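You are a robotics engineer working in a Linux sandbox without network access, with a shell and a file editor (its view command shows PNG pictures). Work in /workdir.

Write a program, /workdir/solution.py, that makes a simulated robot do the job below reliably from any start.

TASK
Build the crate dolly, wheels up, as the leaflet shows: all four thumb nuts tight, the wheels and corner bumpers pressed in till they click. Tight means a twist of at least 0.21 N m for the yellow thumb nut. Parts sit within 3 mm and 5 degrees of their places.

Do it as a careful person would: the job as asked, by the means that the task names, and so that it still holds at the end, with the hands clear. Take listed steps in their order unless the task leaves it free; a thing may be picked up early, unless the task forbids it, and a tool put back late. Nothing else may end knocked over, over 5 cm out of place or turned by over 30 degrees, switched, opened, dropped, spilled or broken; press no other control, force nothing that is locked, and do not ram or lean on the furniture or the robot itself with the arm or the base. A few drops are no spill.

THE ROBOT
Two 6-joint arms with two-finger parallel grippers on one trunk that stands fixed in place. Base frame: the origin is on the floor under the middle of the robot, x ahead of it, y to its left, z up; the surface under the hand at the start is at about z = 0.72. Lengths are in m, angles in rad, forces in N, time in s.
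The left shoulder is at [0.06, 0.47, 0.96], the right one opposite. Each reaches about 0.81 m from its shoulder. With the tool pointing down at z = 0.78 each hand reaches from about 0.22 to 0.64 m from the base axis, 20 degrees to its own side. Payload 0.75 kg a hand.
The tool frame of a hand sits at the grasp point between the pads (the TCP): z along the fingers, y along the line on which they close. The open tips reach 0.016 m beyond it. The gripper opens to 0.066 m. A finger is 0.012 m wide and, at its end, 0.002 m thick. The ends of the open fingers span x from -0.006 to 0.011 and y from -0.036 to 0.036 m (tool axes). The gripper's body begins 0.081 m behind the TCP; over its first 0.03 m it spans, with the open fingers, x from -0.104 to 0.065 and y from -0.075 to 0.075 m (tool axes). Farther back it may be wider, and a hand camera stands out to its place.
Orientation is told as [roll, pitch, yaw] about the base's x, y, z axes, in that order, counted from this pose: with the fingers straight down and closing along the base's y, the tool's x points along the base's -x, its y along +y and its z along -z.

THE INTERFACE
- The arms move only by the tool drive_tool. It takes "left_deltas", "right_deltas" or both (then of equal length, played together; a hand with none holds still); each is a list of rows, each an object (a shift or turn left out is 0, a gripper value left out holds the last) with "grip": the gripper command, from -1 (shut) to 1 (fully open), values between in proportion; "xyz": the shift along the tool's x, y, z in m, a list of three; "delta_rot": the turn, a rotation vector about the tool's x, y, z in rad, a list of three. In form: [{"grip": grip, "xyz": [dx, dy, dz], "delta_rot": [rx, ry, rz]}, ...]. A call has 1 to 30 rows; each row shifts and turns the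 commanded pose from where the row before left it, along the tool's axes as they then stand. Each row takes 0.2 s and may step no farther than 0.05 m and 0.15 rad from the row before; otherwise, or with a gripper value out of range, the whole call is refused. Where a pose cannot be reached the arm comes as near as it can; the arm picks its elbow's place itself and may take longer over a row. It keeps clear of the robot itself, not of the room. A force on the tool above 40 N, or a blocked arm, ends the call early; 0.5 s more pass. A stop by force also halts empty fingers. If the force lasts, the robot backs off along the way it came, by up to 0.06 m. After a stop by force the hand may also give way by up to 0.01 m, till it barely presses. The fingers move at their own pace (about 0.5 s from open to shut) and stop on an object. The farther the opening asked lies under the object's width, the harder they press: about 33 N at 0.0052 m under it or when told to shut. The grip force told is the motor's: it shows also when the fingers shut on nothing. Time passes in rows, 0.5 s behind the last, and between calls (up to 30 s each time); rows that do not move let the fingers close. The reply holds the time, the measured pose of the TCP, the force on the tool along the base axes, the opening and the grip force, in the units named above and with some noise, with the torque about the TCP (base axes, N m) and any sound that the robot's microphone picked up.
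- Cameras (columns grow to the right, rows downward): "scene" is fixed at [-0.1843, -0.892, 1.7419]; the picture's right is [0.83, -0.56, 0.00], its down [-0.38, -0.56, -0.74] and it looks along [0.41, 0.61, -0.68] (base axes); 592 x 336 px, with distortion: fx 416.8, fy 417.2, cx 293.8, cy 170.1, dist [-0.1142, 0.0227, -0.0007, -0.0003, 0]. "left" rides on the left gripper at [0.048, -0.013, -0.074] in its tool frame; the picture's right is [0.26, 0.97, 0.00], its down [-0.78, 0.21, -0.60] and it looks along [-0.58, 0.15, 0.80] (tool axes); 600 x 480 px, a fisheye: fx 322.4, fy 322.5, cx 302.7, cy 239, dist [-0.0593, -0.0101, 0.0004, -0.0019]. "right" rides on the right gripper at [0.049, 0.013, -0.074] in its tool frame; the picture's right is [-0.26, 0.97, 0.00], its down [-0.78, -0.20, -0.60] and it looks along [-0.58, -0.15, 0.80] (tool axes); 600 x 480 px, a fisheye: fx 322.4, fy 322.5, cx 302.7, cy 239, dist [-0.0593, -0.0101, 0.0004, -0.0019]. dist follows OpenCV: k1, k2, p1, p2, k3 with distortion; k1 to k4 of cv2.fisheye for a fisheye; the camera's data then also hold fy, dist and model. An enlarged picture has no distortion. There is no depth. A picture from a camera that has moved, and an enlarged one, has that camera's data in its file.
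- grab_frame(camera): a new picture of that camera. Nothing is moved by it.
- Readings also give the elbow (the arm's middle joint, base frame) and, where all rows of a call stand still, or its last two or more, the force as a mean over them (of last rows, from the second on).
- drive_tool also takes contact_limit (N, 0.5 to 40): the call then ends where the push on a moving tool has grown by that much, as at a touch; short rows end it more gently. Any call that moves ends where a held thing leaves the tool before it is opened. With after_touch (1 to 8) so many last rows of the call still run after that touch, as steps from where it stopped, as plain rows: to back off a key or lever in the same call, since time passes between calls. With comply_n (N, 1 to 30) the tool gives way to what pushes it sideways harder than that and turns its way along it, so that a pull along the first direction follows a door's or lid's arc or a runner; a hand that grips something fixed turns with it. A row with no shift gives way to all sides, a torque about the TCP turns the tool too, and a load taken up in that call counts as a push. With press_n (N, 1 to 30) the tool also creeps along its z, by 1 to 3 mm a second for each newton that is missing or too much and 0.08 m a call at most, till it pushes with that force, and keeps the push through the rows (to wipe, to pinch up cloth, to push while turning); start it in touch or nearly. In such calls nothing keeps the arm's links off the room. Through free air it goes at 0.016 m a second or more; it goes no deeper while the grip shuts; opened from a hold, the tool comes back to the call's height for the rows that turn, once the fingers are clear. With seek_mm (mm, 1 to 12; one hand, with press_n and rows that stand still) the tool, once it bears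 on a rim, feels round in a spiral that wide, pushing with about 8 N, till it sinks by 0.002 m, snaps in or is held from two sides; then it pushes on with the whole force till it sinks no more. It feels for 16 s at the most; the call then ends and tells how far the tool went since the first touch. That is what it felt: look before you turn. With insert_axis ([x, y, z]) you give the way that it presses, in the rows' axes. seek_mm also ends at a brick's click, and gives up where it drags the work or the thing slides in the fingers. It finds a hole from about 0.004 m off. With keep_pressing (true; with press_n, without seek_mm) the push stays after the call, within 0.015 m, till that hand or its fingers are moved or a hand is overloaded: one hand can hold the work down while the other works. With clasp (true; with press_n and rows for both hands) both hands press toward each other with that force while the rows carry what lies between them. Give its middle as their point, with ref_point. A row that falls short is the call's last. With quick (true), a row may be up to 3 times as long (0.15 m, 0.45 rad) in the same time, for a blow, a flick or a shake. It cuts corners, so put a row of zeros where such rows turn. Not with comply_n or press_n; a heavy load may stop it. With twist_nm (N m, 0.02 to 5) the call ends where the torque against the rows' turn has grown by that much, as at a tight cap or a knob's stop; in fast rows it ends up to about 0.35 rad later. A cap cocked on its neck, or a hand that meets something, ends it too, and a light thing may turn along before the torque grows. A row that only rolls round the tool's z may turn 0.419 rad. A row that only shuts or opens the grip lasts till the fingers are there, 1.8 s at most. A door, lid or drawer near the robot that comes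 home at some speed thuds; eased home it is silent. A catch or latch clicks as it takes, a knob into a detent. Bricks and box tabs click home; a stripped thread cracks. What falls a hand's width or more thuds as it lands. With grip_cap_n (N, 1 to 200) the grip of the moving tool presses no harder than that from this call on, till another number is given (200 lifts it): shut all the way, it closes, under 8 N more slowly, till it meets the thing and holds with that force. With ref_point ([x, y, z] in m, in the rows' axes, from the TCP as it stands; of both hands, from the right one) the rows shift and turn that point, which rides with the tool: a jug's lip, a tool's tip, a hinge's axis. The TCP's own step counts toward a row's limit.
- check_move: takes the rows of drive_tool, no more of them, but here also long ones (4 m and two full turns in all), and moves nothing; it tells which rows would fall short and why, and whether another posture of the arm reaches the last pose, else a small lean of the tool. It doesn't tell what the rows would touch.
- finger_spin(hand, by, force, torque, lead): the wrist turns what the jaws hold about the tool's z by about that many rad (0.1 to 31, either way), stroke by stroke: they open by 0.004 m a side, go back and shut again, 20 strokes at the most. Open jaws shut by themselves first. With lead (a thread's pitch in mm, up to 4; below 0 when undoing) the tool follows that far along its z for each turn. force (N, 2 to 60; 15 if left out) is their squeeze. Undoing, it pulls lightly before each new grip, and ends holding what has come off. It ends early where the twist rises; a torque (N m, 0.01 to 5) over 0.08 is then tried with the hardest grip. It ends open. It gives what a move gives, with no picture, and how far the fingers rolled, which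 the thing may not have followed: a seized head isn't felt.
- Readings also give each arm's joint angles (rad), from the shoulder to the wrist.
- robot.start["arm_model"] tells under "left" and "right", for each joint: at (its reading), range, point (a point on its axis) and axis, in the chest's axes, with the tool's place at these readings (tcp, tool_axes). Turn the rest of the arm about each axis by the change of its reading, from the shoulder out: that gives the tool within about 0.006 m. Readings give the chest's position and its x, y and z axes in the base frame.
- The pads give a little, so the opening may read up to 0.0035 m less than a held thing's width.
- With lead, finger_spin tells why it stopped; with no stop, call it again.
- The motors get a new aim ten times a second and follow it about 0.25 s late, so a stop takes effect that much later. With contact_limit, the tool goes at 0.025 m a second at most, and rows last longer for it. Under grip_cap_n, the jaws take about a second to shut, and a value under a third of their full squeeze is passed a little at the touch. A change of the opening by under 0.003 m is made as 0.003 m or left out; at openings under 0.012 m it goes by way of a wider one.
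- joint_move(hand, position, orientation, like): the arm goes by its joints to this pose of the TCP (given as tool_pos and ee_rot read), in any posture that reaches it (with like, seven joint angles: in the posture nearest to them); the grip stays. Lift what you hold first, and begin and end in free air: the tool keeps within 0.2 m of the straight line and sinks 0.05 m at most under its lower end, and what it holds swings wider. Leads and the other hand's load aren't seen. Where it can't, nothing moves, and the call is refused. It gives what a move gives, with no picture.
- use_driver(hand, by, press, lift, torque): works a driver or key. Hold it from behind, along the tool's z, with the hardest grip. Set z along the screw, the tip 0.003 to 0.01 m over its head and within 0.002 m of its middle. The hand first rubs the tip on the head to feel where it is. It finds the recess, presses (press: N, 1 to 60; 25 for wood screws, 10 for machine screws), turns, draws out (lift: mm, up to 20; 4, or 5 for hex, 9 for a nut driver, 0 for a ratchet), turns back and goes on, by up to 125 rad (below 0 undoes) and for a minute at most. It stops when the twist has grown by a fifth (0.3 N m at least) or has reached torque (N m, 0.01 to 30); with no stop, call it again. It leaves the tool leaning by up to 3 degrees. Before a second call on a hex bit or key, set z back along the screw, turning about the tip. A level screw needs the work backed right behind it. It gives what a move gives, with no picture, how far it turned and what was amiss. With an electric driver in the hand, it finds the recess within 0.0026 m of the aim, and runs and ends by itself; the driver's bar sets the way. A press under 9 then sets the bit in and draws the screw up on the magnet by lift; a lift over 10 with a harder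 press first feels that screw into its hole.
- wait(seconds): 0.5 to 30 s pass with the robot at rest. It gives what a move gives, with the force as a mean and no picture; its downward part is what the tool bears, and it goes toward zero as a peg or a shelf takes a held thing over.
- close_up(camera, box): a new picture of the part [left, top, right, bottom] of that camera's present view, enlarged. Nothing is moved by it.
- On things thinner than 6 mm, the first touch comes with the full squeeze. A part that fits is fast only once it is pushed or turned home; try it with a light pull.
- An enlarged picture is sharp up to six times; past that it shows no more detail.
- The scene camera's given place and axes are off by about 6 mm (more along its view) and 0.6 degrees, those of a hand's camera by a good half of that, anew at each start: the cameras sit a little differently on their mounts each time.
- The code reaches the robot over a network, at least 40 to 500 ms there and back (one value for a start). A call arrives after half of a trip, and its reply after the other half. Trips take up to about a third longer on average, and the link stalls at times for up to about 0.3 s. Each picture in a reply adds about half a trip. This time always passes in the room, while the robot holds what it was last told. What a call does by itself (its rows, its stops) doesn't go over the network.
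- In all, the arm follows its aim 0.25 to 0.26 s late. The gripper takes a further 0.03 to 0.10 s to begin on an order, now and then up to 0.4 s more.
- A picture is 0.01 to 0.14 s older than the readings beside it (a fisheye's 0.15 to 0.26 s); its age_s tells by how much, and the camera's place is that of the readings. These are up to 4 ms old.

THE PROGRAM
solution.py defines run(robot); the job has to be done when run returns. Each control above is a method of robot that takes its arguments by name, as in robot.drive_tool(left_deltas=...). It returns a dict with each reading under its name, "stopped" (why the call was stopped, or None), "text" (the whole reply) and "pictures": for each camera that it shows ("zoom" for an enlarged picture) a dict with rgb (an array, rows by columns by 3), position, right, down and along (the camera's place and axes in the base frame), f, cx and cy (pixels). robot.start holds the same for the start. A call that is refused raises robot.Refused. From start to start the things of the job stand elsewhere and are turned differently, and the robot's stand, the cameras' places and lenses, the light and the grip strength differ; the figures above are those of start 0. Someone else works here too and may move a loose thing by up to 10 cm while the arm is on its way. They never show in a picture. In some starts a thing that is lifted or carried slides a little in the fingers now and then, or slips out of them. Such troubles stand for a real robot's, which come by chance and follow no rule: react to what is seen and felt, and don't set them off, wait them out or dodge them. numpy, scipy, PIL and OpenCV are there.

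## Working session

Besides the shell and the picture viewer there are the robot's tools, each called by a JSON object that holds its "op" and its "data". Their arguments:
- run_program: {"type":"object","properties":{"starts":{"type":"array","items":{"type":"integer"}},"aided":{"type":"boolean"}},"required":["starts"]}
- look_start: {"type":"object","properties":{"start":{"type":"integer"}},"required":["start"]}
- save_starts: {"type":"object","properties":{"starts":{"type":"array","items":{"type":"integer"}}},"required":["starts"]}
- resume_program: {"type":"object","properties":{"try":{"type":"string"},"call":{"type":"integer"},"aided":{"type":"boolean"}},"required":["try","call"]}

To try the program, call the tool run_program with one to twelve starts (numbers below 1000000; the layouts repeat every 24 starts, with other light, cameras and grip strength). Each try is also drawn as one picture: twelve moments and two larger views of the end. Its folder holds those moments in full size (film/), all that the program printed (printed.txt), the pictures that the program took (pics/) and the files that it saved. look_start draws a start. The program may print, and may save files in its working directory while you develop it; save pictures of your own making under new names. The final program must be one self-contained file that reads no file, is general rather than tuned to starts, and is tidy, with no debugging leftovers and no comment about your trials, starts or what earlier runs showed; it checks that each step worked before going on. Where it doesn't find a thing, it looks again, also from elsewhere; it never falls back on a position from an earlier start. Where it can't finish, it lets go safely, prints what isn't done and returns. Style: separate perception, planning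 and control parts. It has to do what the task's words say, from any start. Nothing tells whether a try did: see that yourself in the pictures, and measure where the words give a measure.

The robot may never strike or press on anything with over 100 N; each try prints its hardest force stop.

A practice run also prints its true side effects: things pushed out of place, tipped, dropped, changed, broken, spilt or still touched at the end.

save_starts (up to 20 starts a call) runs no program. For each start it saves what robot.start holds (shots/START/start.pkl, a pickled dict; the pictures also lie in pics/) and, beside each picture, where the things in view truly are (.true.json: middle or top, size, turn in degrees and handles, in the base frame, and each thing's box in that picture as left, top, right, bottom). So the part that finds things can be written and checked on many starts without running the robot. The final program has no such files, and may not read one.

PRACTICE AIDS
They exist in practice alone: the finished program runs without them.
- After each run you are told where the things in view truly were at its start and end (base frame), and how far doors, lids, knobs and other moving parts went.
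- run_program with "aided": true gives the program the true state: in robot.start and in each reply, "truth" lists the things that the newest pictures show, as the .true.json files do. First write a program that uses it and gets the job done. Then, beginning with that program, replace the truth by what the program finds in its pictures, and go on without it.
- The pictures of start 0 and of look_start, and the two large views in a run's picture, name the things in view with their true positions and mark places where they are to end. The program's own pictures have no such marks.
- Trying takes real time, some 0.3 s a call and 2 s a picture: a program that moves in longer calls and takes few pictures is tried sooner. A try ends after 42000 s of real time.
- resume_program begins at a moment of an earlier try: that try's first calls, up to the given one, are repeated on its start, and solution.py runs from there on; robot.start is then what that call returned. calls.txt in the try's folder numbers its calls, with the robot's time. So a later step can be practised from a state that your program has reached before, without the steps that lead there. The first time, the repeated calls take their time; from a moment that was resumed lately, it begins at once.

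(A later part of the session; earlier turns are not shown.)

```bash
cd /workdir; diff -u src_043/p7_room.py src/p7_room.py; diff -u src_043/p8_plan.py src/p8_plan.py; diff -u src_043/p9_work.py src/p9_work.py; diff -u src_043/p10_job.py src/p10_job.py; cat src/resumefork.py
```

```text
--- src_043/p7_room.py	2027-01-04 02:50:18.034693976 +0000
+++ src/p7_room.py	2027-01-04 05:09:16.608531194 +0000
@@ -147,6 +147,30 @@
     }
 
 
+class RightingGrip(Grip):
+    """A grip on a fallen fork, which the leaning hand sets down on an edge and lets swing flat between the pads.
+
+    In the frame of the fork as it then stands, the path holds the tool's poses and the shadow the ground under them.
+    """
+
+    def __init__(self, middle, width, edge, pitch, lean):
+        yaw, tilt = math.atan2(pitch * edge[1], pitch * edge[0]) / DEG, max(abs(pitch) - lean, 0) * DEG
+        super().__init__(tool_pose(yaw, pitch, middle, TIP - PADS[2]), width, 4 * tilt ** 2)
+        tilted = [twisted(self.tool, np.r_[0, 0, 0, angle * unit(np.cross(EZ, edge))], edge)
+                  for angle in np.linspace(tilt, 0, 21)]
+        self.path = np.array([shifted(tilted[0], carry(tool, PADS) - carry(tilted[0], PADS)) for tool in tilted])
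+        points = np.vstack([carry(tool, self.fingers) for tool in self.path[::10]])
+        self.shadow = sparse(points * (1, 1, 0), 14 * MM) + 8 * MM * EZ
+
+
+def righting_grips():
+    """Across a fork that lies on its cheeks, and along the upper cheek of one that lies on its side."""
+    holds = [((0, 0, 18), 32.6, (0, -76.8, 0), range(95, 186, 10))]
+    holds += [((15 * side, 0, 24), 35, (-16.3 * side, 0, 0), range(25, 126, 10)) for side in (1, -1)]
+    return [RightingGrip(millimetres(middle), width * MM, millimetres(edge), sign * pitch, lean)
+            for middle, width, edge, pitches in holds for pitch in pitches for sign in (1, -1) for lean in (40, 52)]
+
+
 def spins(count):
     return np.array([pose(axes=about_z(2 * math.pi * k / count)) for k in range(count)])
 
@@ -171,7 +195,7 @@
 
 
 CLUTTER = 45 * MM
-GRIPS = make_grips()
+GRIPS, RIGHTING_GRIPS = make_grips(), righting_grips()
 SYMMETRIES = {"brace": spins(2), "fork": spins(1), "nut": spins(24), "bumper": spins(24),
               "wheel": np.concatenate([spins(24), spins(24) @ pose(axes=DOWN)])}
 PICK_TURNS = dict(SYMMETRIES, fork=np.array([np.eye(4), *skews(millimetres((0, -3, 27)))]),
--- src_043/p8_plan.py	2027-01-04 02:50:18.034710186 +0000
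+++ src/p8_plan.py	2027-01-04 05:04:11.146721241 +0000
@@ -1,6 +1,7 @@
 from p7_room import *
 from p5_hand import *
 from collections import Counter, namedtuple
+from itertools import product
 # ======================================================================
 # Planning: poses and ways for the hands
 # ======================================================================
@@ -172,6 +173,7 @@
 Carry = namedtuple("Carry", "cost hand part grip turn seat spot")
 Fasten = namedtuple("Fasten", "cost hand seat tool peg_pitch")
 Nudge = namedtuple("Nudge", "cost hand part start end")
+StandUp = namedtuple("StandUp", "cost hand part grip spot")
 Shift = namedtuple("Shift", "station pitch")
 Spot = namedtuple("Spot", "carrier local plain", defaults=[False])
 
@@ -256,6 +258,8 @@
             self.failures.update([(step.part, row), (step.part, row, step.turn), (step.seat, row)])
         elif isinstance(step, Fasten):
             self.failures[step.seat, step.hand] += 1
+        elif isinstance(step, StandUp):
+            self.failures[step.grip, step.hand] += 1
         elif isinstance(step, Shift):
             self.failures[step.station,] += 1
             self.target = None
@@ -305,7 +309,7 @@
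     def put_down(self, part, relief, onward, way):
         """The best carry to a free spot, counting what comes after; or else a step that makes the part lie better."""
         if part.kind == "fork" and part.local[2, 2] < 0.5:
-            return self.tip_over(part, relief)
+            return self.stand_up(part, relief, way) or self.shove(part)
         step = self.carry_to_spot(part, SPOTS[part.kind], 48 if part.kind == "fork" else 12, relief, onward, way)
         if part.kind == "brace" and not step:
             return self.slide(part, relief) if self.is_stuck(part) else self.put_back(part, relief)
@@ -316,6 +320,19 @@
         if brace.tumbled and all(distance(spot.local[:3, 3], brace.local[:3, 3]) > 10 * MM for spot in BLOCK_SPOTS):
             return self.carry_to_spot(brace, BLOCK_SPOTS, 0, relief, lambda _: self.EXTRA_CARRY, (self.station,) * 2)
 
+    def stand_up(self, fork, relief, way):
+        """The best way to turn a fallen fork upright onto the mat, if possible where that is bare; or None."""
+        spots, steps = self.free_spots("fork", [spot for spot in SPOTS["fork"] if spot.plain], relief, way), []
+        frames, crowding = np.array([frame for _, frame, _ in spots]), np.array([cost for _, _, cost in spots])
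+        for hand, grip in product(self.hands.values(), RIGHTING_GRIPS if spots else ()):
+            pick = grip_costs(hand, "fork", self.world.frame(fork), relief, [grip], self.slack).min()
+            if pick < np.inf:
+                costs = pose_costs(hand, "fork", frames[:, None] @ grip.path[::10], grip.fingers, relief).mean(1)
+                costs += 8 * ramp(relief.gaps(frames, grip.shadow, Relief.WIDE), 0, -30 * MM)
+                costs += pick + crowding + self.failures[grip, hand]
+                steps.append(StandUp(costs.min(), hand, fork, grip, spots[costs.argmin()][0]))
+        return cheapest(steps)
+
     def carry_to_spot(self, part, spots, count, relief, onward, way):
         spots, steps, known = self.free_spots(part.kind, spots, relief, way), [], {}
         for hand in self.hands.values():
@@ -371,25 +388,18 @@
                     break
         return cheapest(steps)
 
-    def tip_over(self, fork, relief):
-        """A push that tips a fork over which lies on its side or on its cheeks."""
-        frame = self.world.frame(fork)
-        if abs(frame[2, 0]) > 0.7:
-            pushes = [((math.copysign(9.3, frame[2, 0]), -32, 3), -frame[:3, 2])]
-        else:
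-            pushes = [((16.3 * side, -10, 7), -side * frame[:3, 0]) for side in (1, -1)]
-        return self.nudge(fork, relief, [(0, carry(frame, millimetres(point)), way) for point, way in pushes])
-
     def shove(self, part):
-        """A push on the top of a part that takes it towards more room on the mat."""
+        """A push on the top of a part that takes it towards more room on the mat, and into easier reach."""
         relief, points = Relief(self.world, [part]), carry(self.world.frame(part), PART_POINTS[part.kind])
         level = points[:, 2].max() - min(0.45 * np.ptp(points[:, 2]), 14 * MM)
         top, pushes = points[points[:, 2] > level], []
         middle = np.r_[top[:, :2].mean(0), level]
         along = unit(self.world.frame(part)[:3, 1] * (1, 1, 0))
+        away = min((middle[:2] - hand.chain.shoulder[:2] for hand in self.hands.values()), key=np.linalg.norm)
         for way in circle(1, 0, 4) @ (along, np.cross(EZ, along), EZ) if part.kind == "brace" else circle(1, 0, 12):
             moved = points + 22 * MM * way
             cost = -relief.gaps(np.eye(4), moved, Relief.ROOMY) / (3 * MM) + 5 * (1 - self.world.over_mat(moved).mean())
+            cost += 3 * (1 + way[:2] @ unit(away)) * ramp(np.linalg.norm(away), 0.42, 0.52)
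             pushes.append((cost, middle + ((top - middle) @ way).min() * way, way))
         return self.nudge(part, relief, pushes)
 
--- src_043/p9_work.py	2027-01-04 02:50:18.034777606 +0000
+++ src/p9_work.py	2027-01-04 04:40:09.293368978 +0000
@@ -351,6 +351,29 @@
         self.let_go(hand, part.width + 13 * MM)
 
 
+class Righting(Carrying):
+    """Stands a fallen fork up: the hand leans over with it, and the mat swings it the rest of the way."""
+
+    LIGHT_SQUEEZE = 13
+
+    def run(self, step):
+        def path(rise):
+            return self.world.mat @ shifted(step.spot.local, rise * EZ) @ step.grip.path
+
+        hand = step.hand
+        self.pick(hand, step.part, step.grip, 0)
+        self.mover.hover(hand, path(25 * MM)[0])
+        self.sight.look(hand)
+        hand.check_load()
+        hand.move(path(0)[0], step=0.004, free=False)
+        hand.grip(0, self.LIGHT_SQUEEZE)
+        note("  touch", hand.force, hand.width * 1000)  #D
+        hand.follow(path(-2 * MM), free=False)
+        note("  swung", hand.force, hand.width * 1000, hand.miss(path(0)[-1]) * 1000); self.sight.grab(hand.side)  #D
+        self.world.lose(step.part)
+        self.let_go(hand, step.grip.opening)
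+
+
 class Nudging(Skill):
     """Pushes a part that cannot be gripped as it lies, with the shut fingers."""
 
--- src_043/p10_job.py	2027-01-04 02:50:18.034761056 +0000
+++ src/p10_job.py	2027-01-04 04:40:09.294787629 +0000
@@ -82,9 +82,9 @@
         self.sight = Sight(self.rig, self.world)
         self.mover = Mover(self.rig, self.world)
         self.planner = Planner(self.rig.hands, self.world)
-        self.scout, self.carrying, self.nudging, self.screwing, self.pressing, self.shifting = (
+        self.scout, self.carrying, self.righting, self.nudging, self.screwing, self.pressing, self.shifting = (
             skill(self.rig, self.world, self.sight, self.mover)
-            for skill in (Scout, Carrying, Nudging, Screwing, Pressing, Shifting))
+            for skill in (Scout, Carrying, Righting, Nudging, Screwing, Pressing, Shifting))
         self.searches, self.troubles, self.troubles_in_a_row, self.unloadings = Counter(), [], 0, 0
 
     def begin(self):
@@ -123,7 +123,7 @@
     def skill_for(self, step):
         if isinstance(step, Fasten):
             return self.screwing if step.seat.kind == "nut" else self.pressing
-        return {Carry: self.carrying, Nudge: self.nudging, Shift: self.shifting}[type(step)]
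+        return {Carry: self.carrying, StandUp: self.righting, Nudge: self.nudging, Shift: self.shifting}[type(step)]
 
     def reconsider(self):
         """With no step in sight: look anew, in turn at the parts that are needed and at the whole table."""


# development: begin in the middle of a try, with the last fork fallen
def begin(self):
    self.sight.place_deck_and_mat(self.rig.robot.start["pictures"])
    b, w = self.rig.belief, self.world
    b.place("mat", pose((0.541, 0.07, 0.726)), spreads(5, 0.3, 0.0005, 0.005))
    local = inverse(w.mat) @ w.deck
    note("deck seen", local[:3, 3] * 1000, turn_vector(local) / DEG)
    rest = w.mat @ resting_deck(local[:2, 3])
    b.place("deck", twisted(rest, np.r_[0, 0, 0, 0, 0, turn_vector(local)[2]]), spreads(8, 1, 0.01, 0.03))
    for part, seat in zip(w.loose("brace"), w.seats[:2]):
        w.seat(part, seat)
    for seat in w.seats:
        if seat.kind == "fork" and seat.name != "near right":
            part = Part("fork", "deck", seat.local, 0.6)
            w.parts.append(part)
            w.seat(part, seat)
    w.dropped.add("fork")
    for hand in self.rig.hands.values():
        hand.restart()
    for point in self.scout.points("right"):
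        with suppress(Trouble):
            self.scout.view(point)
    for kind in KINDS[2:]:
        self.searches[kind] = 1
    w.last_seen["fork"] = np.array([0.46, -0.32, 0.74])
    self.trials = [90, 45]
    for hand in self.rig.hands.values():
        for grip in RIGHTING_GRIPS:
            if grip.cost < 4 * (80 * DEG) ** 2:
                self.planner.failures[grip, hand] = 20


def lay_on_side(job, fork):
    w, hand = job.world, job.rig.hands["right"]
    relief, steps = Relief(w, [fork]), []
    for side, sign in product((1, -1), (1, -1, 0.8, -0.8, 1.2, -1.2)):
        grip = RightingGrip(millimetres((15 * side, 0, 24)), 35 * MM, millimetres((-16.3 * side, 0, 0)), 45 * sign, 52)
        pick = grip_costs(hand, "fork", w.frame(fork), relief, [grip]).min()
        spots = [Spot("mat", s.local @ pose((0, 0, 16.3 * MM), about_y(-side * math.pi / 2)), True)
                 for s in SPOTS["fork"] if s.plain]
        for spot, frame, cost in job.planner.free_spots("fork", spots, relief, (job.planner.station,) * 2):
            steps.append(Carry(pick + cost + grip_costs(hand, "fork", frame, relief, [grip]).min(), hand, fork, grip,
                               0, None, spot))
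    step = cheapest(steps)
    note("LAY", step and step.cost)
    if step:
        job.carrying.run(step)
        if fork in w.parts:
            w.lose(fork)


Job.begin = begin
_checkpoint, _run = checkpoint, run


def checkpoint(job):
    _checkpoint(job)
    job.count = getattr(job, "count", 0) + 1
    if job.world.stages()[0][0].kind != "fork" or job.count > 16:
        raise SystemExit
    forks = job.world.loose("fork")
    if forks and forks[0].local[2, 2] > 0.9 and job.trials:
        want = job.trials.pop(0)
        job.planner.failures.clear()
        for hand in job.rig.hands.values():
            for grip in RIGHTING_GRIPS:
                pitch = angle_between(grip.tool[:3, 2], -EZ) / DEG
                job.planner.failures[grip, hand] = abs(pitch - want) / 3
        try:
            lay_on_side(job, forks[0])
        except Trouble as trouble:
            note("LAY TROUBLE", trouble)


def describe(step, plain=describe):
    if isinstance(step, StandUp):
        return "standup %s cost %.1f pitch %.0f tilt %.0f to %s" % (
            step.hand.side, step.cost, angle_between(step.grip.tool[:3, 2], -EZ) / DEG,
            math.sqrt(step.grip.cost / 4) / DEG, step.spot.local[:3, 3] * 1000)
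    return plain(step)

class Resumed:
    def __init__(s, robot):
        s._r = robot
        s.start = dict(robot.wait(seconds=0.5))
        s.start["pictures"] = {c: robot.grab_frame(camera=c)["pictures"][c] for c in ("scene", "left", "right")}
        s.start["arm_model"] = {"left": {"point": [0, [0.06, 0.47, 0]]}, "right": {"point": [0, [0.06, -0.47, 0]]}}
        s.start.setdefault("chest position", [0, 0, 0.96])

    def __getattr__(s, name):
        return getattr(s._r, name)


def run(robot):
    _run(Resumed(robot))
```

```bash
cd /workdir; cat src/p7_room.py; sed -n 1,140p src/p1b_kit.py
```

```text
from p0_base import *
from p1b_kit import *
from p2_kin import *
from p4b_world import *
# ======================================================================
# Planning: the room that the hand needs, and ways to hold the parts
# ======================================================================


def outline_points(corners, spacing):
    """Points along a closed outline."""
    corners = np.asarray(corners, float)
    return np.vstack([np.linspace(a, b, math.ceil(np.linalg.norm(b - a) / spacing), endpoint=False)
                      for a, b in zip(corners, np.roll(corners, -1, axis=0))])


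def frame_points(x, y, z, spacing):
    return outline_points([(x[0], y[0], z), (x[1], y[0], z), (x[1], y[1], z), (x[0], y[1], z)], spacing)


def finger_points(width, levels=(15.7, 11, 6, 0, -7, -15, -25, -35, -48, -64)):
    sections = np.array([(-64, -29, 29, 7, 34), (-48, -23, 29, 6, 28), (-35, -18, 21, 4.8, 23.3),
                         (15.7, 0.2, 10, 0, 1.8)])
    rings = []
    for z in levels:
        back, front, inner, outer = (np.interp(z, sections[:, 0], column) for column in sections[:, 1:].T)
        rings.append(frame_points((back, front), (inner, outer), z, 6 + (16 - z) / 12))
    one = millimetres(np.vstack(rings)) + (0, width / 2, 0)
    return np.vstack([one, one * (1, -1, 1)])


def body_points(side):
    """The hand behind the fingers: rail, camera, motor, the block at its back, and the wrist."""
    camera = (0, 26) if side == "right" else (-26, 0)
    boxes = [((-20, 16), (-75, 75), (-70, -96)), ((46, 65), camera, (-72, -92)),
             ((-35, 30), (-20, 20), (-110, -150)), ((-104, -66), (-22, 22), (-92, -135))]
    rings = [frame_points(x, y, z, 19) for x, y, levels in boxes for z in levels]
    return millimetres(np.vstack(rings + [circle(38, z, 10) for z in (-170, -200, -225)]))


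BODY_POINTS = {side: body_points(side) for side in ("left", "right")}


class Relief:
    """The height of all that is on the table, grown sideways a little, some more, and widely."""

    CELL = 2 * MM
    LOW, HIGH = np.array([-0.1, -0.9]), np.array([1.0, 0.9])
    TIGHT, ROOMY, WIDE = range(3)

    def __init__(self, world, without=()):
        self.axes = [np.arange(low, high, self.CELL, dtype=np.float32) for low, high in zip(self.LOW, self.HIGH)]
        heights = self.surroundings(world.mat)
        heights[self.axes[0] < TRUNK_FRONT] = TRUNK_TOP
        held = [part for part in world.parts if part.held]
        for body in (world.body("mat"), *world.bodies(without=(*without, *held))):
            for solid in body.shape.solids:
                self.draw(heights, solid, body.frame)
        self.maps = [cv2.dilate(heights, cv2.getStructuringElement(cv2.MORPH_ELLIPSE, (size, size)))
                     for size in (3, 7, 11)]
        x, y = self.grid(inverse(world.mat))
        self.maps[self.WIDE] = np.maximum(self.maps[self.WIDE], np.float32(TABLE_TOP + CLUTTER * (np.abs(y) > 0.48)))
        x, y = self.grid(np.eye(4))
        for chain in world.belief.chains.values():
            self.maps[self.WIDE][np.hypot(x - chain.shoulder[0], y - chain.shoulder[1]) < 0.09] = chain.shoulder[2]

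    def grid(self, frame):
        x, y = self.axes[0][:, None], self.axes[1][None, :]
        return [a * x + b * y + (c * MAT_TOP + d) for a, b, c, d in frame[:2].astype(np.float32)]

    def surroundings(self, mat):
        """The table, with the leaflet and the crates that stand behind the mat and the carton to its right."""
        x, y = self.grid(inverse(mat))
        behind, beside = x - np.where((y > 0.03) & (y < 0.46), 0.208, 0.27), np.minimum(x + 0.09, -0.72 - y)
        return (TABLE_TOP + np.clip(5 * np.maximum(behind, beside), 0, 0.4)).astype(np.float32)

    def draw(self, heights, solid, frame):
        corners = carry(frame, solid.corners)[:, :2]
        low = np.maximum(np.floor((corners.min(0) - self.LOW) / self.CELL).astype(int), 0)
        high = np.maximum(np.ceil((corners.max(0) - self.LOW) / self.CELL).astype(int) + 1, 0)
        window = tuple(slice(a, b) for a, b in zip(low, high))
        x, y = self.axes[0][window[0], None], self.axes[1][None, window[1]]
        top, bottom = np.full(heights[window].shape, np.inf), np.full(heights[window].shape, -np.inf)
        for a, b, c, d in solid.planes @ inverse(frame):
            level = (0.5 * self.CELL * math.hypot(a, b) - d - a * x - b * y) / (c if abs(c) > 1e-6 else 1e-6)
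            if c > -1e-6:
                top = np.minimum(top, level)
            else:
                bottom = np.maximum(bottom, level)
        heights[window] = np.where(top >= bottom, np.maximum(top, heights[window]), heights[window])

    def gaps(self, frames, points, grown):
        """For each frame, the least height of the points that ride on it over what is below them."""
        placed = frames[..., :3, :3] @ points.T + frames[..., :3, 3:]
        rows, columns = (np.clip((placed[..., k, :] - self.LOW[k]) / self.CELL + 0.5, 0, len(self.axes[k]) - 1)
                         .astype(np.int32) for k in (0, 1))
        return (placed[..., 2, :] - self.maps[grown][rows, columns]).min(-1)

    def crowding(self, frames, points, least):
        """A cost for small things that come near others; endless where they would touch."""
        tight, roomy = (self.gaps(frames, points, grown) for grown in (self.TIGHT, self.ROOMY))
        return np.where(tight < least, np.inf, 1.5 * ramp(roomy, least, least - 5 * MM))


def tool_pose(yaw, pitch, tips=(0, 0, 0), depth=0.0):
    """The fingertips pass this point by the depth; a pitch leans the hand to the side of its camera."""
    axes = about_z(yaw * DEG) @ about_y(-pitch * DEG) @ DOWN
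    return pose(tips - axes @ (TIP_MIDDLE, 0, TIP - depth), axes)


class Grip:
    """A way to hold a part: the tool's pose in the part's frame, and the width between the pads."""

    def __init__(self, tool, width, cost=0.0):
        self.tool, self.width, self.cost = tool, width, cost
        self.opening = min(width + 15 * MM, FULL_WIDTH)
        self.fingers = np.vstack([finger_points(self.opening), finger_points(width, (15.7, 11))])


def grip_from_above(yaw, pitch, middle, lowest, width, cost=0.0):
    """The pads lie round this middle, and no corner of a fingertip is lower than told."""
    depth = (middle[2] - lowest - 4.9 * abs(math.sin(pitch * DEG))) / math.cos(pitch * DEG)
    return Grip(tool_pose(yaw, pitch, millimetres(middle), depth * MM), width * MM, cost)


def turning_grips(height, width, depth):
    """Grips for a round part that lies on its side or upside down."""
    return [Grip(tool_pose(0, side * pitch, (0, 0, height * MM), reach * MM), width * MM, 1.0)
            for side in (1, -1) for pitch, reach in ((45, 3), (90, 5), (135, depth))]


def make_grips():
    pitches = (0, 8, 16, 24, 31, 38, 45, -12, -24)
    upright = pose(axes=Z_TO_X.T)
    return {
        "brace": [grip_from_above(-90, pitch, (0, y, 4), 1.5, 39.8, cost)
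                  for y, cost in ((0, 0.5), (23, 0)) for pitch in pitches[:5]],
        "fork": [grip_from_above(yaw, pitch, (0, -3, 27), 20, 32.6, cost)
                 for yaw, cost in ((-90, 0), (90, 1)) for pitch in pitches],
        "nut": [grip_from_above(0, pitch, (0, 0, 11), lowest, 29.4, cost)
                for lowest, cost in ((3, 0), (7, 1.5)) for pitch in pitches] + turning_grips(11, 29.4, 0),
        "bumper": [grip_from_above(0, pitch, (0, 0, 12), lowest, 36, cost)
                   for lowest, cost in ((5, 0), (9, 1.5)) for pitch in pitches] + turning_grips(10.5, 36, 4),
        "wheel": [Grip(upright @ tool_pose(90, 0, (0, 0, reach * MM)), 20.2 * MM, cost)
                  for reach, cost in ((11, 0), (15, 1))]
                 + [Grip(tool_pose(0, pitch, depth=6 * MM), 2 * WHEEL_RADIUS, 0.5) for pitch in range(-85, 91, 5)],
    }


class RightingGrip(Grip):
    """A grip on a fallen fork, which the leaning hand sets down on an edge and lets swing flat between the pads.

    In the frame of the fork as it then stands, the path holds the tool's poses and the shadow the ground under them.
    """

    def __init__(self, middle, width, edge, pitch, lean):
        yaw, tilt = math.atan2(pitch * edge[1], pitch * edge[0]) / DEG, max(abs(pitch) - lean, 0) * DEG
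        super().__init__(tool_pose(yaw, pitch, middle, TIP - PADS[2]), width, 4 * tilt ** 2)
        tilted = [twisted(self.tool, np.r_[0, 0, 0, angle * unit(np.cross(EZ, edge))], edge)
                  for angle in np.linspace(tilt, 0, 21)]
        self.path = np.array([shifted(tilted[0], carry(tool, PADS) - carry(tilted[0], PADS)) for tool in tilted])
        points = np.vstack([carry(tool, self.fingers) for tool in self.path[::10]])
        self.shadow = sparse(points * (1, 1, 0), 14 * MM) + 8 * MM * EZ


def righting_grips():
    """Across a fork that lies on its cheeks, and along the upper cheek of one that lies on its side."""
    holds = [((0, 0, 18), 32.6, (0, -76.8, 0), range(95, 186, 10))]
    holds += [((15 * side, 0, 24), 35, (-16.3 * side, 0, 0), range(25, 126, 10)) for side in (1, -1)]
    return [RightingGrip(millimetres(middle), width * MM, millimetres(edge), sign * pitch, lean)
            for middle, width, edge, pitches in holds for pitch in pitches for sign in (1, -1) for lean in (40, 52)]


def spins(count):
    return np.array([pose(axes=about_z(2 * math.pi * k / count)) for k in range(count)])


def skews(middle):
    """Small turns of the hand about this point of a part, which the closing jaws then force on the part."""
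    return [twisted(np.eye(4), np.array([0, 0, 0, 0, roll, yaw]) * DEG, middle)
            for roll in (-13, 0, 13) for yaw in (-18, 0, 18) if roll or yaw]


def edge_skews():
    """Turns of the hand about the lower edge of a brace that leans on something, to come at it level."""
    turns = [twisted(np.eye(4), (0, 0, 0, 0, -side * roll * DEG, 0), millimetres((side * 19.9, 0, 4)))
             for side in (1, -1) for roll in (14, 28)]
    return [shifted(frame, 0.5 * MM * EZ) @ spin for frame in turns for spin in spins(2)]


def plain_grips(kind):
    """The tool's poses in the usual grips, all round the part."""
    turns = SYMMETRIES[kind][::2 if len(SYMMETRIES[kind]) > 2 else 1]
    return (turns[:, None] @ np.array([grip.tool for grip in GRIPS[kind] if grip.cost < 1])).reshape(-1, 4, 4)


CLUTTER = 45 * MM
GRIPS, RIGHTING_GRIPS = make_grips(), righting_grips()
SYMMETRIES = {"brace": spins(2), "fork": spins(1), "nut": spins(24), "bumper": spins(24),
              "wheel": np.concatenate([spins(24), spins(24) @ pose(axes=DOWN)])}
PICK_TURNS = dict(SYMMETRIES, fork=np.array([np.eye(4), *skews(millimetres((0, -3, 27)))]),
                  brace=np.array([*spins(2), *edge_skews()]))
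PLAIN_GRIPS = {kind: plain_grips(kind) for kind in KINDS}
from p0_base import *
from p1_shape import *
from p2_kin import *
from functools import cache
# ======================================================================
# The kit and the hand: shapes and sizes
# ======================================================================

TABLE_TOP = 0.720
MAT_THICKNESS, DECK_THICKNESS, SLAB = 6 * MM, 16 * MM, 10 * MM
MAT_TOP = TABLE_TOP + MAT_THICKNESS
ROW, STUD, PIN = 66 * MM, 72 * MM, 135 * MM
PEG_X, PEG_Y = 112 * MM, 187 * MM
DECK_HALF = np.array([125, 200]) * MM
STUD_HEIGHT, PEG_HEIGHT = 26 * MM, 12.8 * MM
BRACE_HALF, BRACE_HOLES = np.array([19.9, 155]) * MM, np.array([-PIN, -STUD, STUD, PIN])
BRACE_THICKNESS, PLATE_THICKNESS = 8 * MM, 3 * MM
WHEEL_RADIUS, AXLE_REACH, AXLE_HEIGHT = 25 * MM, 19 * MM, 33.5 * MM
NUT_HEIGHT, BUMPER_HEIGHT = 16 * MM, 21 * MM
TIP = 15.7 * MM
TIP_MIDDLE = 5 * MM
PADS = np.array([TIP_MIDDLE, 0, 9 * MM])
FULL_WIDTH = 66 * MM
TRUNK_FRONT, TRUNK_TOP = 0.177, 0.842
CORNERS = [(sx, sy) for sx in (1, -1) for sy in (1, -1)]
Z_TO_X = np.array([[0.0, 0, 1], [1, 0, 0], [0, 1, 0]])


def millimetres(values):
    return np.array(values, float) * MM


def deck_shape():
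    """Origin in the middle of the face that carries the studs; y along the rows."""
    shape = Shape("blue", step=1.5 * MM)
    shape.loft([rounded_rectangle(*(DECK_HALF - inset), 16 * MM - inset, z)
                for inset, z in ((0, -SLAB), (0, -0.8 * MM), (0.8 * MM, 0))], ())
    on_corner = (np.abs(shape.edges[:, :2]) > DECK_HALF - 16 * MM).all(1)
    shape.edges = shape.edges[on_corner | (shape.edges[:, 2] > -0.99 * SLAB)]
    for half in DECK_HALF - 16 * MM * np.eye(2):
        lips = Shape("blue", step=1.5 * MM)
        lips.box(np.r_[-half, -DECK_THICKNESS], np.r_[half, -SLAB])
        shape.edges = np.vstack([shape.edges, lips.edges[lips.edges[:, 2] < -1.01 * SLAB]])
        shape.solids += lips.solids
    shape.colour, shape.weight = None, 0.12
    for x in (-28, 0, 28):
        shape.box(millimetres((x - 0.6, -180, 0)), millimetres((x + 0.6, 180, 4)))
    shape.step, shape.weight = 0.7 * MM, 2.0
    for sx, sy in CORNERS:
        for x, y, radius, height, chamfer in ((ROW, STUD, 3.8 * MM, STUD_HEIGHT, 0.7 * MM),
                                              (ROW, PIN, 3.75 * MM, 12.4 * MM, 1.05 * MM),
                                              (PEG_X, PEG_Y, 5.7 * MM, PEG_HEIGHT, 1.2 * MM)):
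            shape.lathe([(radius, 0), (radius, height - chamfer), (radius - chamfer, height)],
                        (2,), pose((sx * x, sy * y, 0)))
    return shape


def fixtures_shape():
    """The blocks for the braces and the chocks for the wheels, from the middle of the mat's top."""
    shape = Shape("dark", weight=0.5)
    for middle, half, height in FIXTURES:
        shape.box(np.r_[middle - half, 0], np.r_[middle + half, height])
    return shape


def mat_shape():
    shape = fixtures_shape()
    shape.step, shape.weight = 2 * MM, 0.6
    shape.box(np.r_[-MAT_HALF, -MAT_THICKNESS], np.r_[MAT_HALF, 0])
    return shape


def brace_shape():
    """Origin in the middle of the underside; y along it."""
    shape = Shape()
    shape.box(np.r_[-BRACE_HALF, 0], np.r_[BRACE_HALF, BRACE_THICKNESS])
    shape.edges[:, 17] += 1.5 * (np.abs(shape.edges[:, 1]) > 154.9 * MM)
    shape.colour, shape.weight = "dark", 3.0
    for y in BRACE_HOLES:
        shape.mark(4.2 * MM, pose((0, y, BRACE_THICKNESS)))
    return shape


def fork_shape():
    """Origin under the hole between the cheeks; the tail points along -y."""
    shape = Shape()
    for y in (0, STUD - PIN):
        shape.mark(4.7 * MM, pose((0, y, PLATE_THICKNESS)))
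    shape.colour = "brass"
    shape.box(millimetres((-16.3, -76.8, 0)), millimetres((16.3, 19.6, 3)))
    half = millimetres([(19.6, 3), (13.2, 30.5), (11.8, 42), (6.2, 42), (4.2, 39.5), (4.2, 30.5)])
    for x in millimetres((-16.3, 13.5)):
        shape.prism([*half, *(half[::-1] * (-1, 1))], 0, 2.8 * MM, pose((x, 0, 0), Z_TO_X), solid=False)
        for piece in (half[1:], half[1:] * (-1, 1), [*half[:2], *(half[:2] * (-1, 1))]):
            shape.solids.append(Solid([(x + t, y, z) for y, z in piece for t in (0, 2.8 * MM)]))
    return shape


def nut_shape():
    """Origin in the middle of the underside."""
    shape = Shape("yellow")
    shape.lathe(millimetres([(14.7, 6), (14.7, 15.4), (14.2, 16)]), (0,))
    shape.colour = None
    shape.mark(4.4 * MM, pose((0, 0, NUT_HEIGHT)))
    shape.mark(4.4 * MM, pose(axes=DOWN))
    shape.weight = 0.5
    shape.lathe(millimetres([(8, 0), (8, 6)]), (0,))
    return shape


def wheel_shape():
    """Origin in the middle; z along the axle."""
    shape = Shape("dark")
    shoulder = [(21.9, 10.1), (23.45, 9.7), (24.6, 8.55), (25, 7)]
    shape.lathe(millimetres([(r, -z) for r, z in shoulder] + shoulder[::-1]), ())
    shape.colour, shape.weight = None, 0.4
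    shape.lathe(millimetres([(8, -12.1), (8, 12.1)]), (0, 1))
    shape.weight = 1.0
    shape.lathe(millimetres([(3, -19), (3.9, -18.1), (3.9, 18.1), (3, 19)]), (0, 3))
    shape.colour = "red"
    shape.mark(18 * MM, pose((0, 0, 10.1 * MM)))
    shape.mark(18 * MM, pose((0, 0, -10.1 * MM), DOWN))
    return shape


def bumper_shape():
    """Origin in the middle of the underside."""
    shape = Shape("dark")
    shape.lathe(BUMPER_PROFILE, ())
    shape.weight = 0.5
    shape.mark(6.5 * MM, pose(axes=DOWN))
    return shape


@cache
def squashed_bumper_shape(share):
    shape = Shape("dark")
    shape.loft([circle(r, z) * (1.1 - 0.1 * share, share, 1) for r, z in BUMPER_PROFILE], ())
    return shape
```

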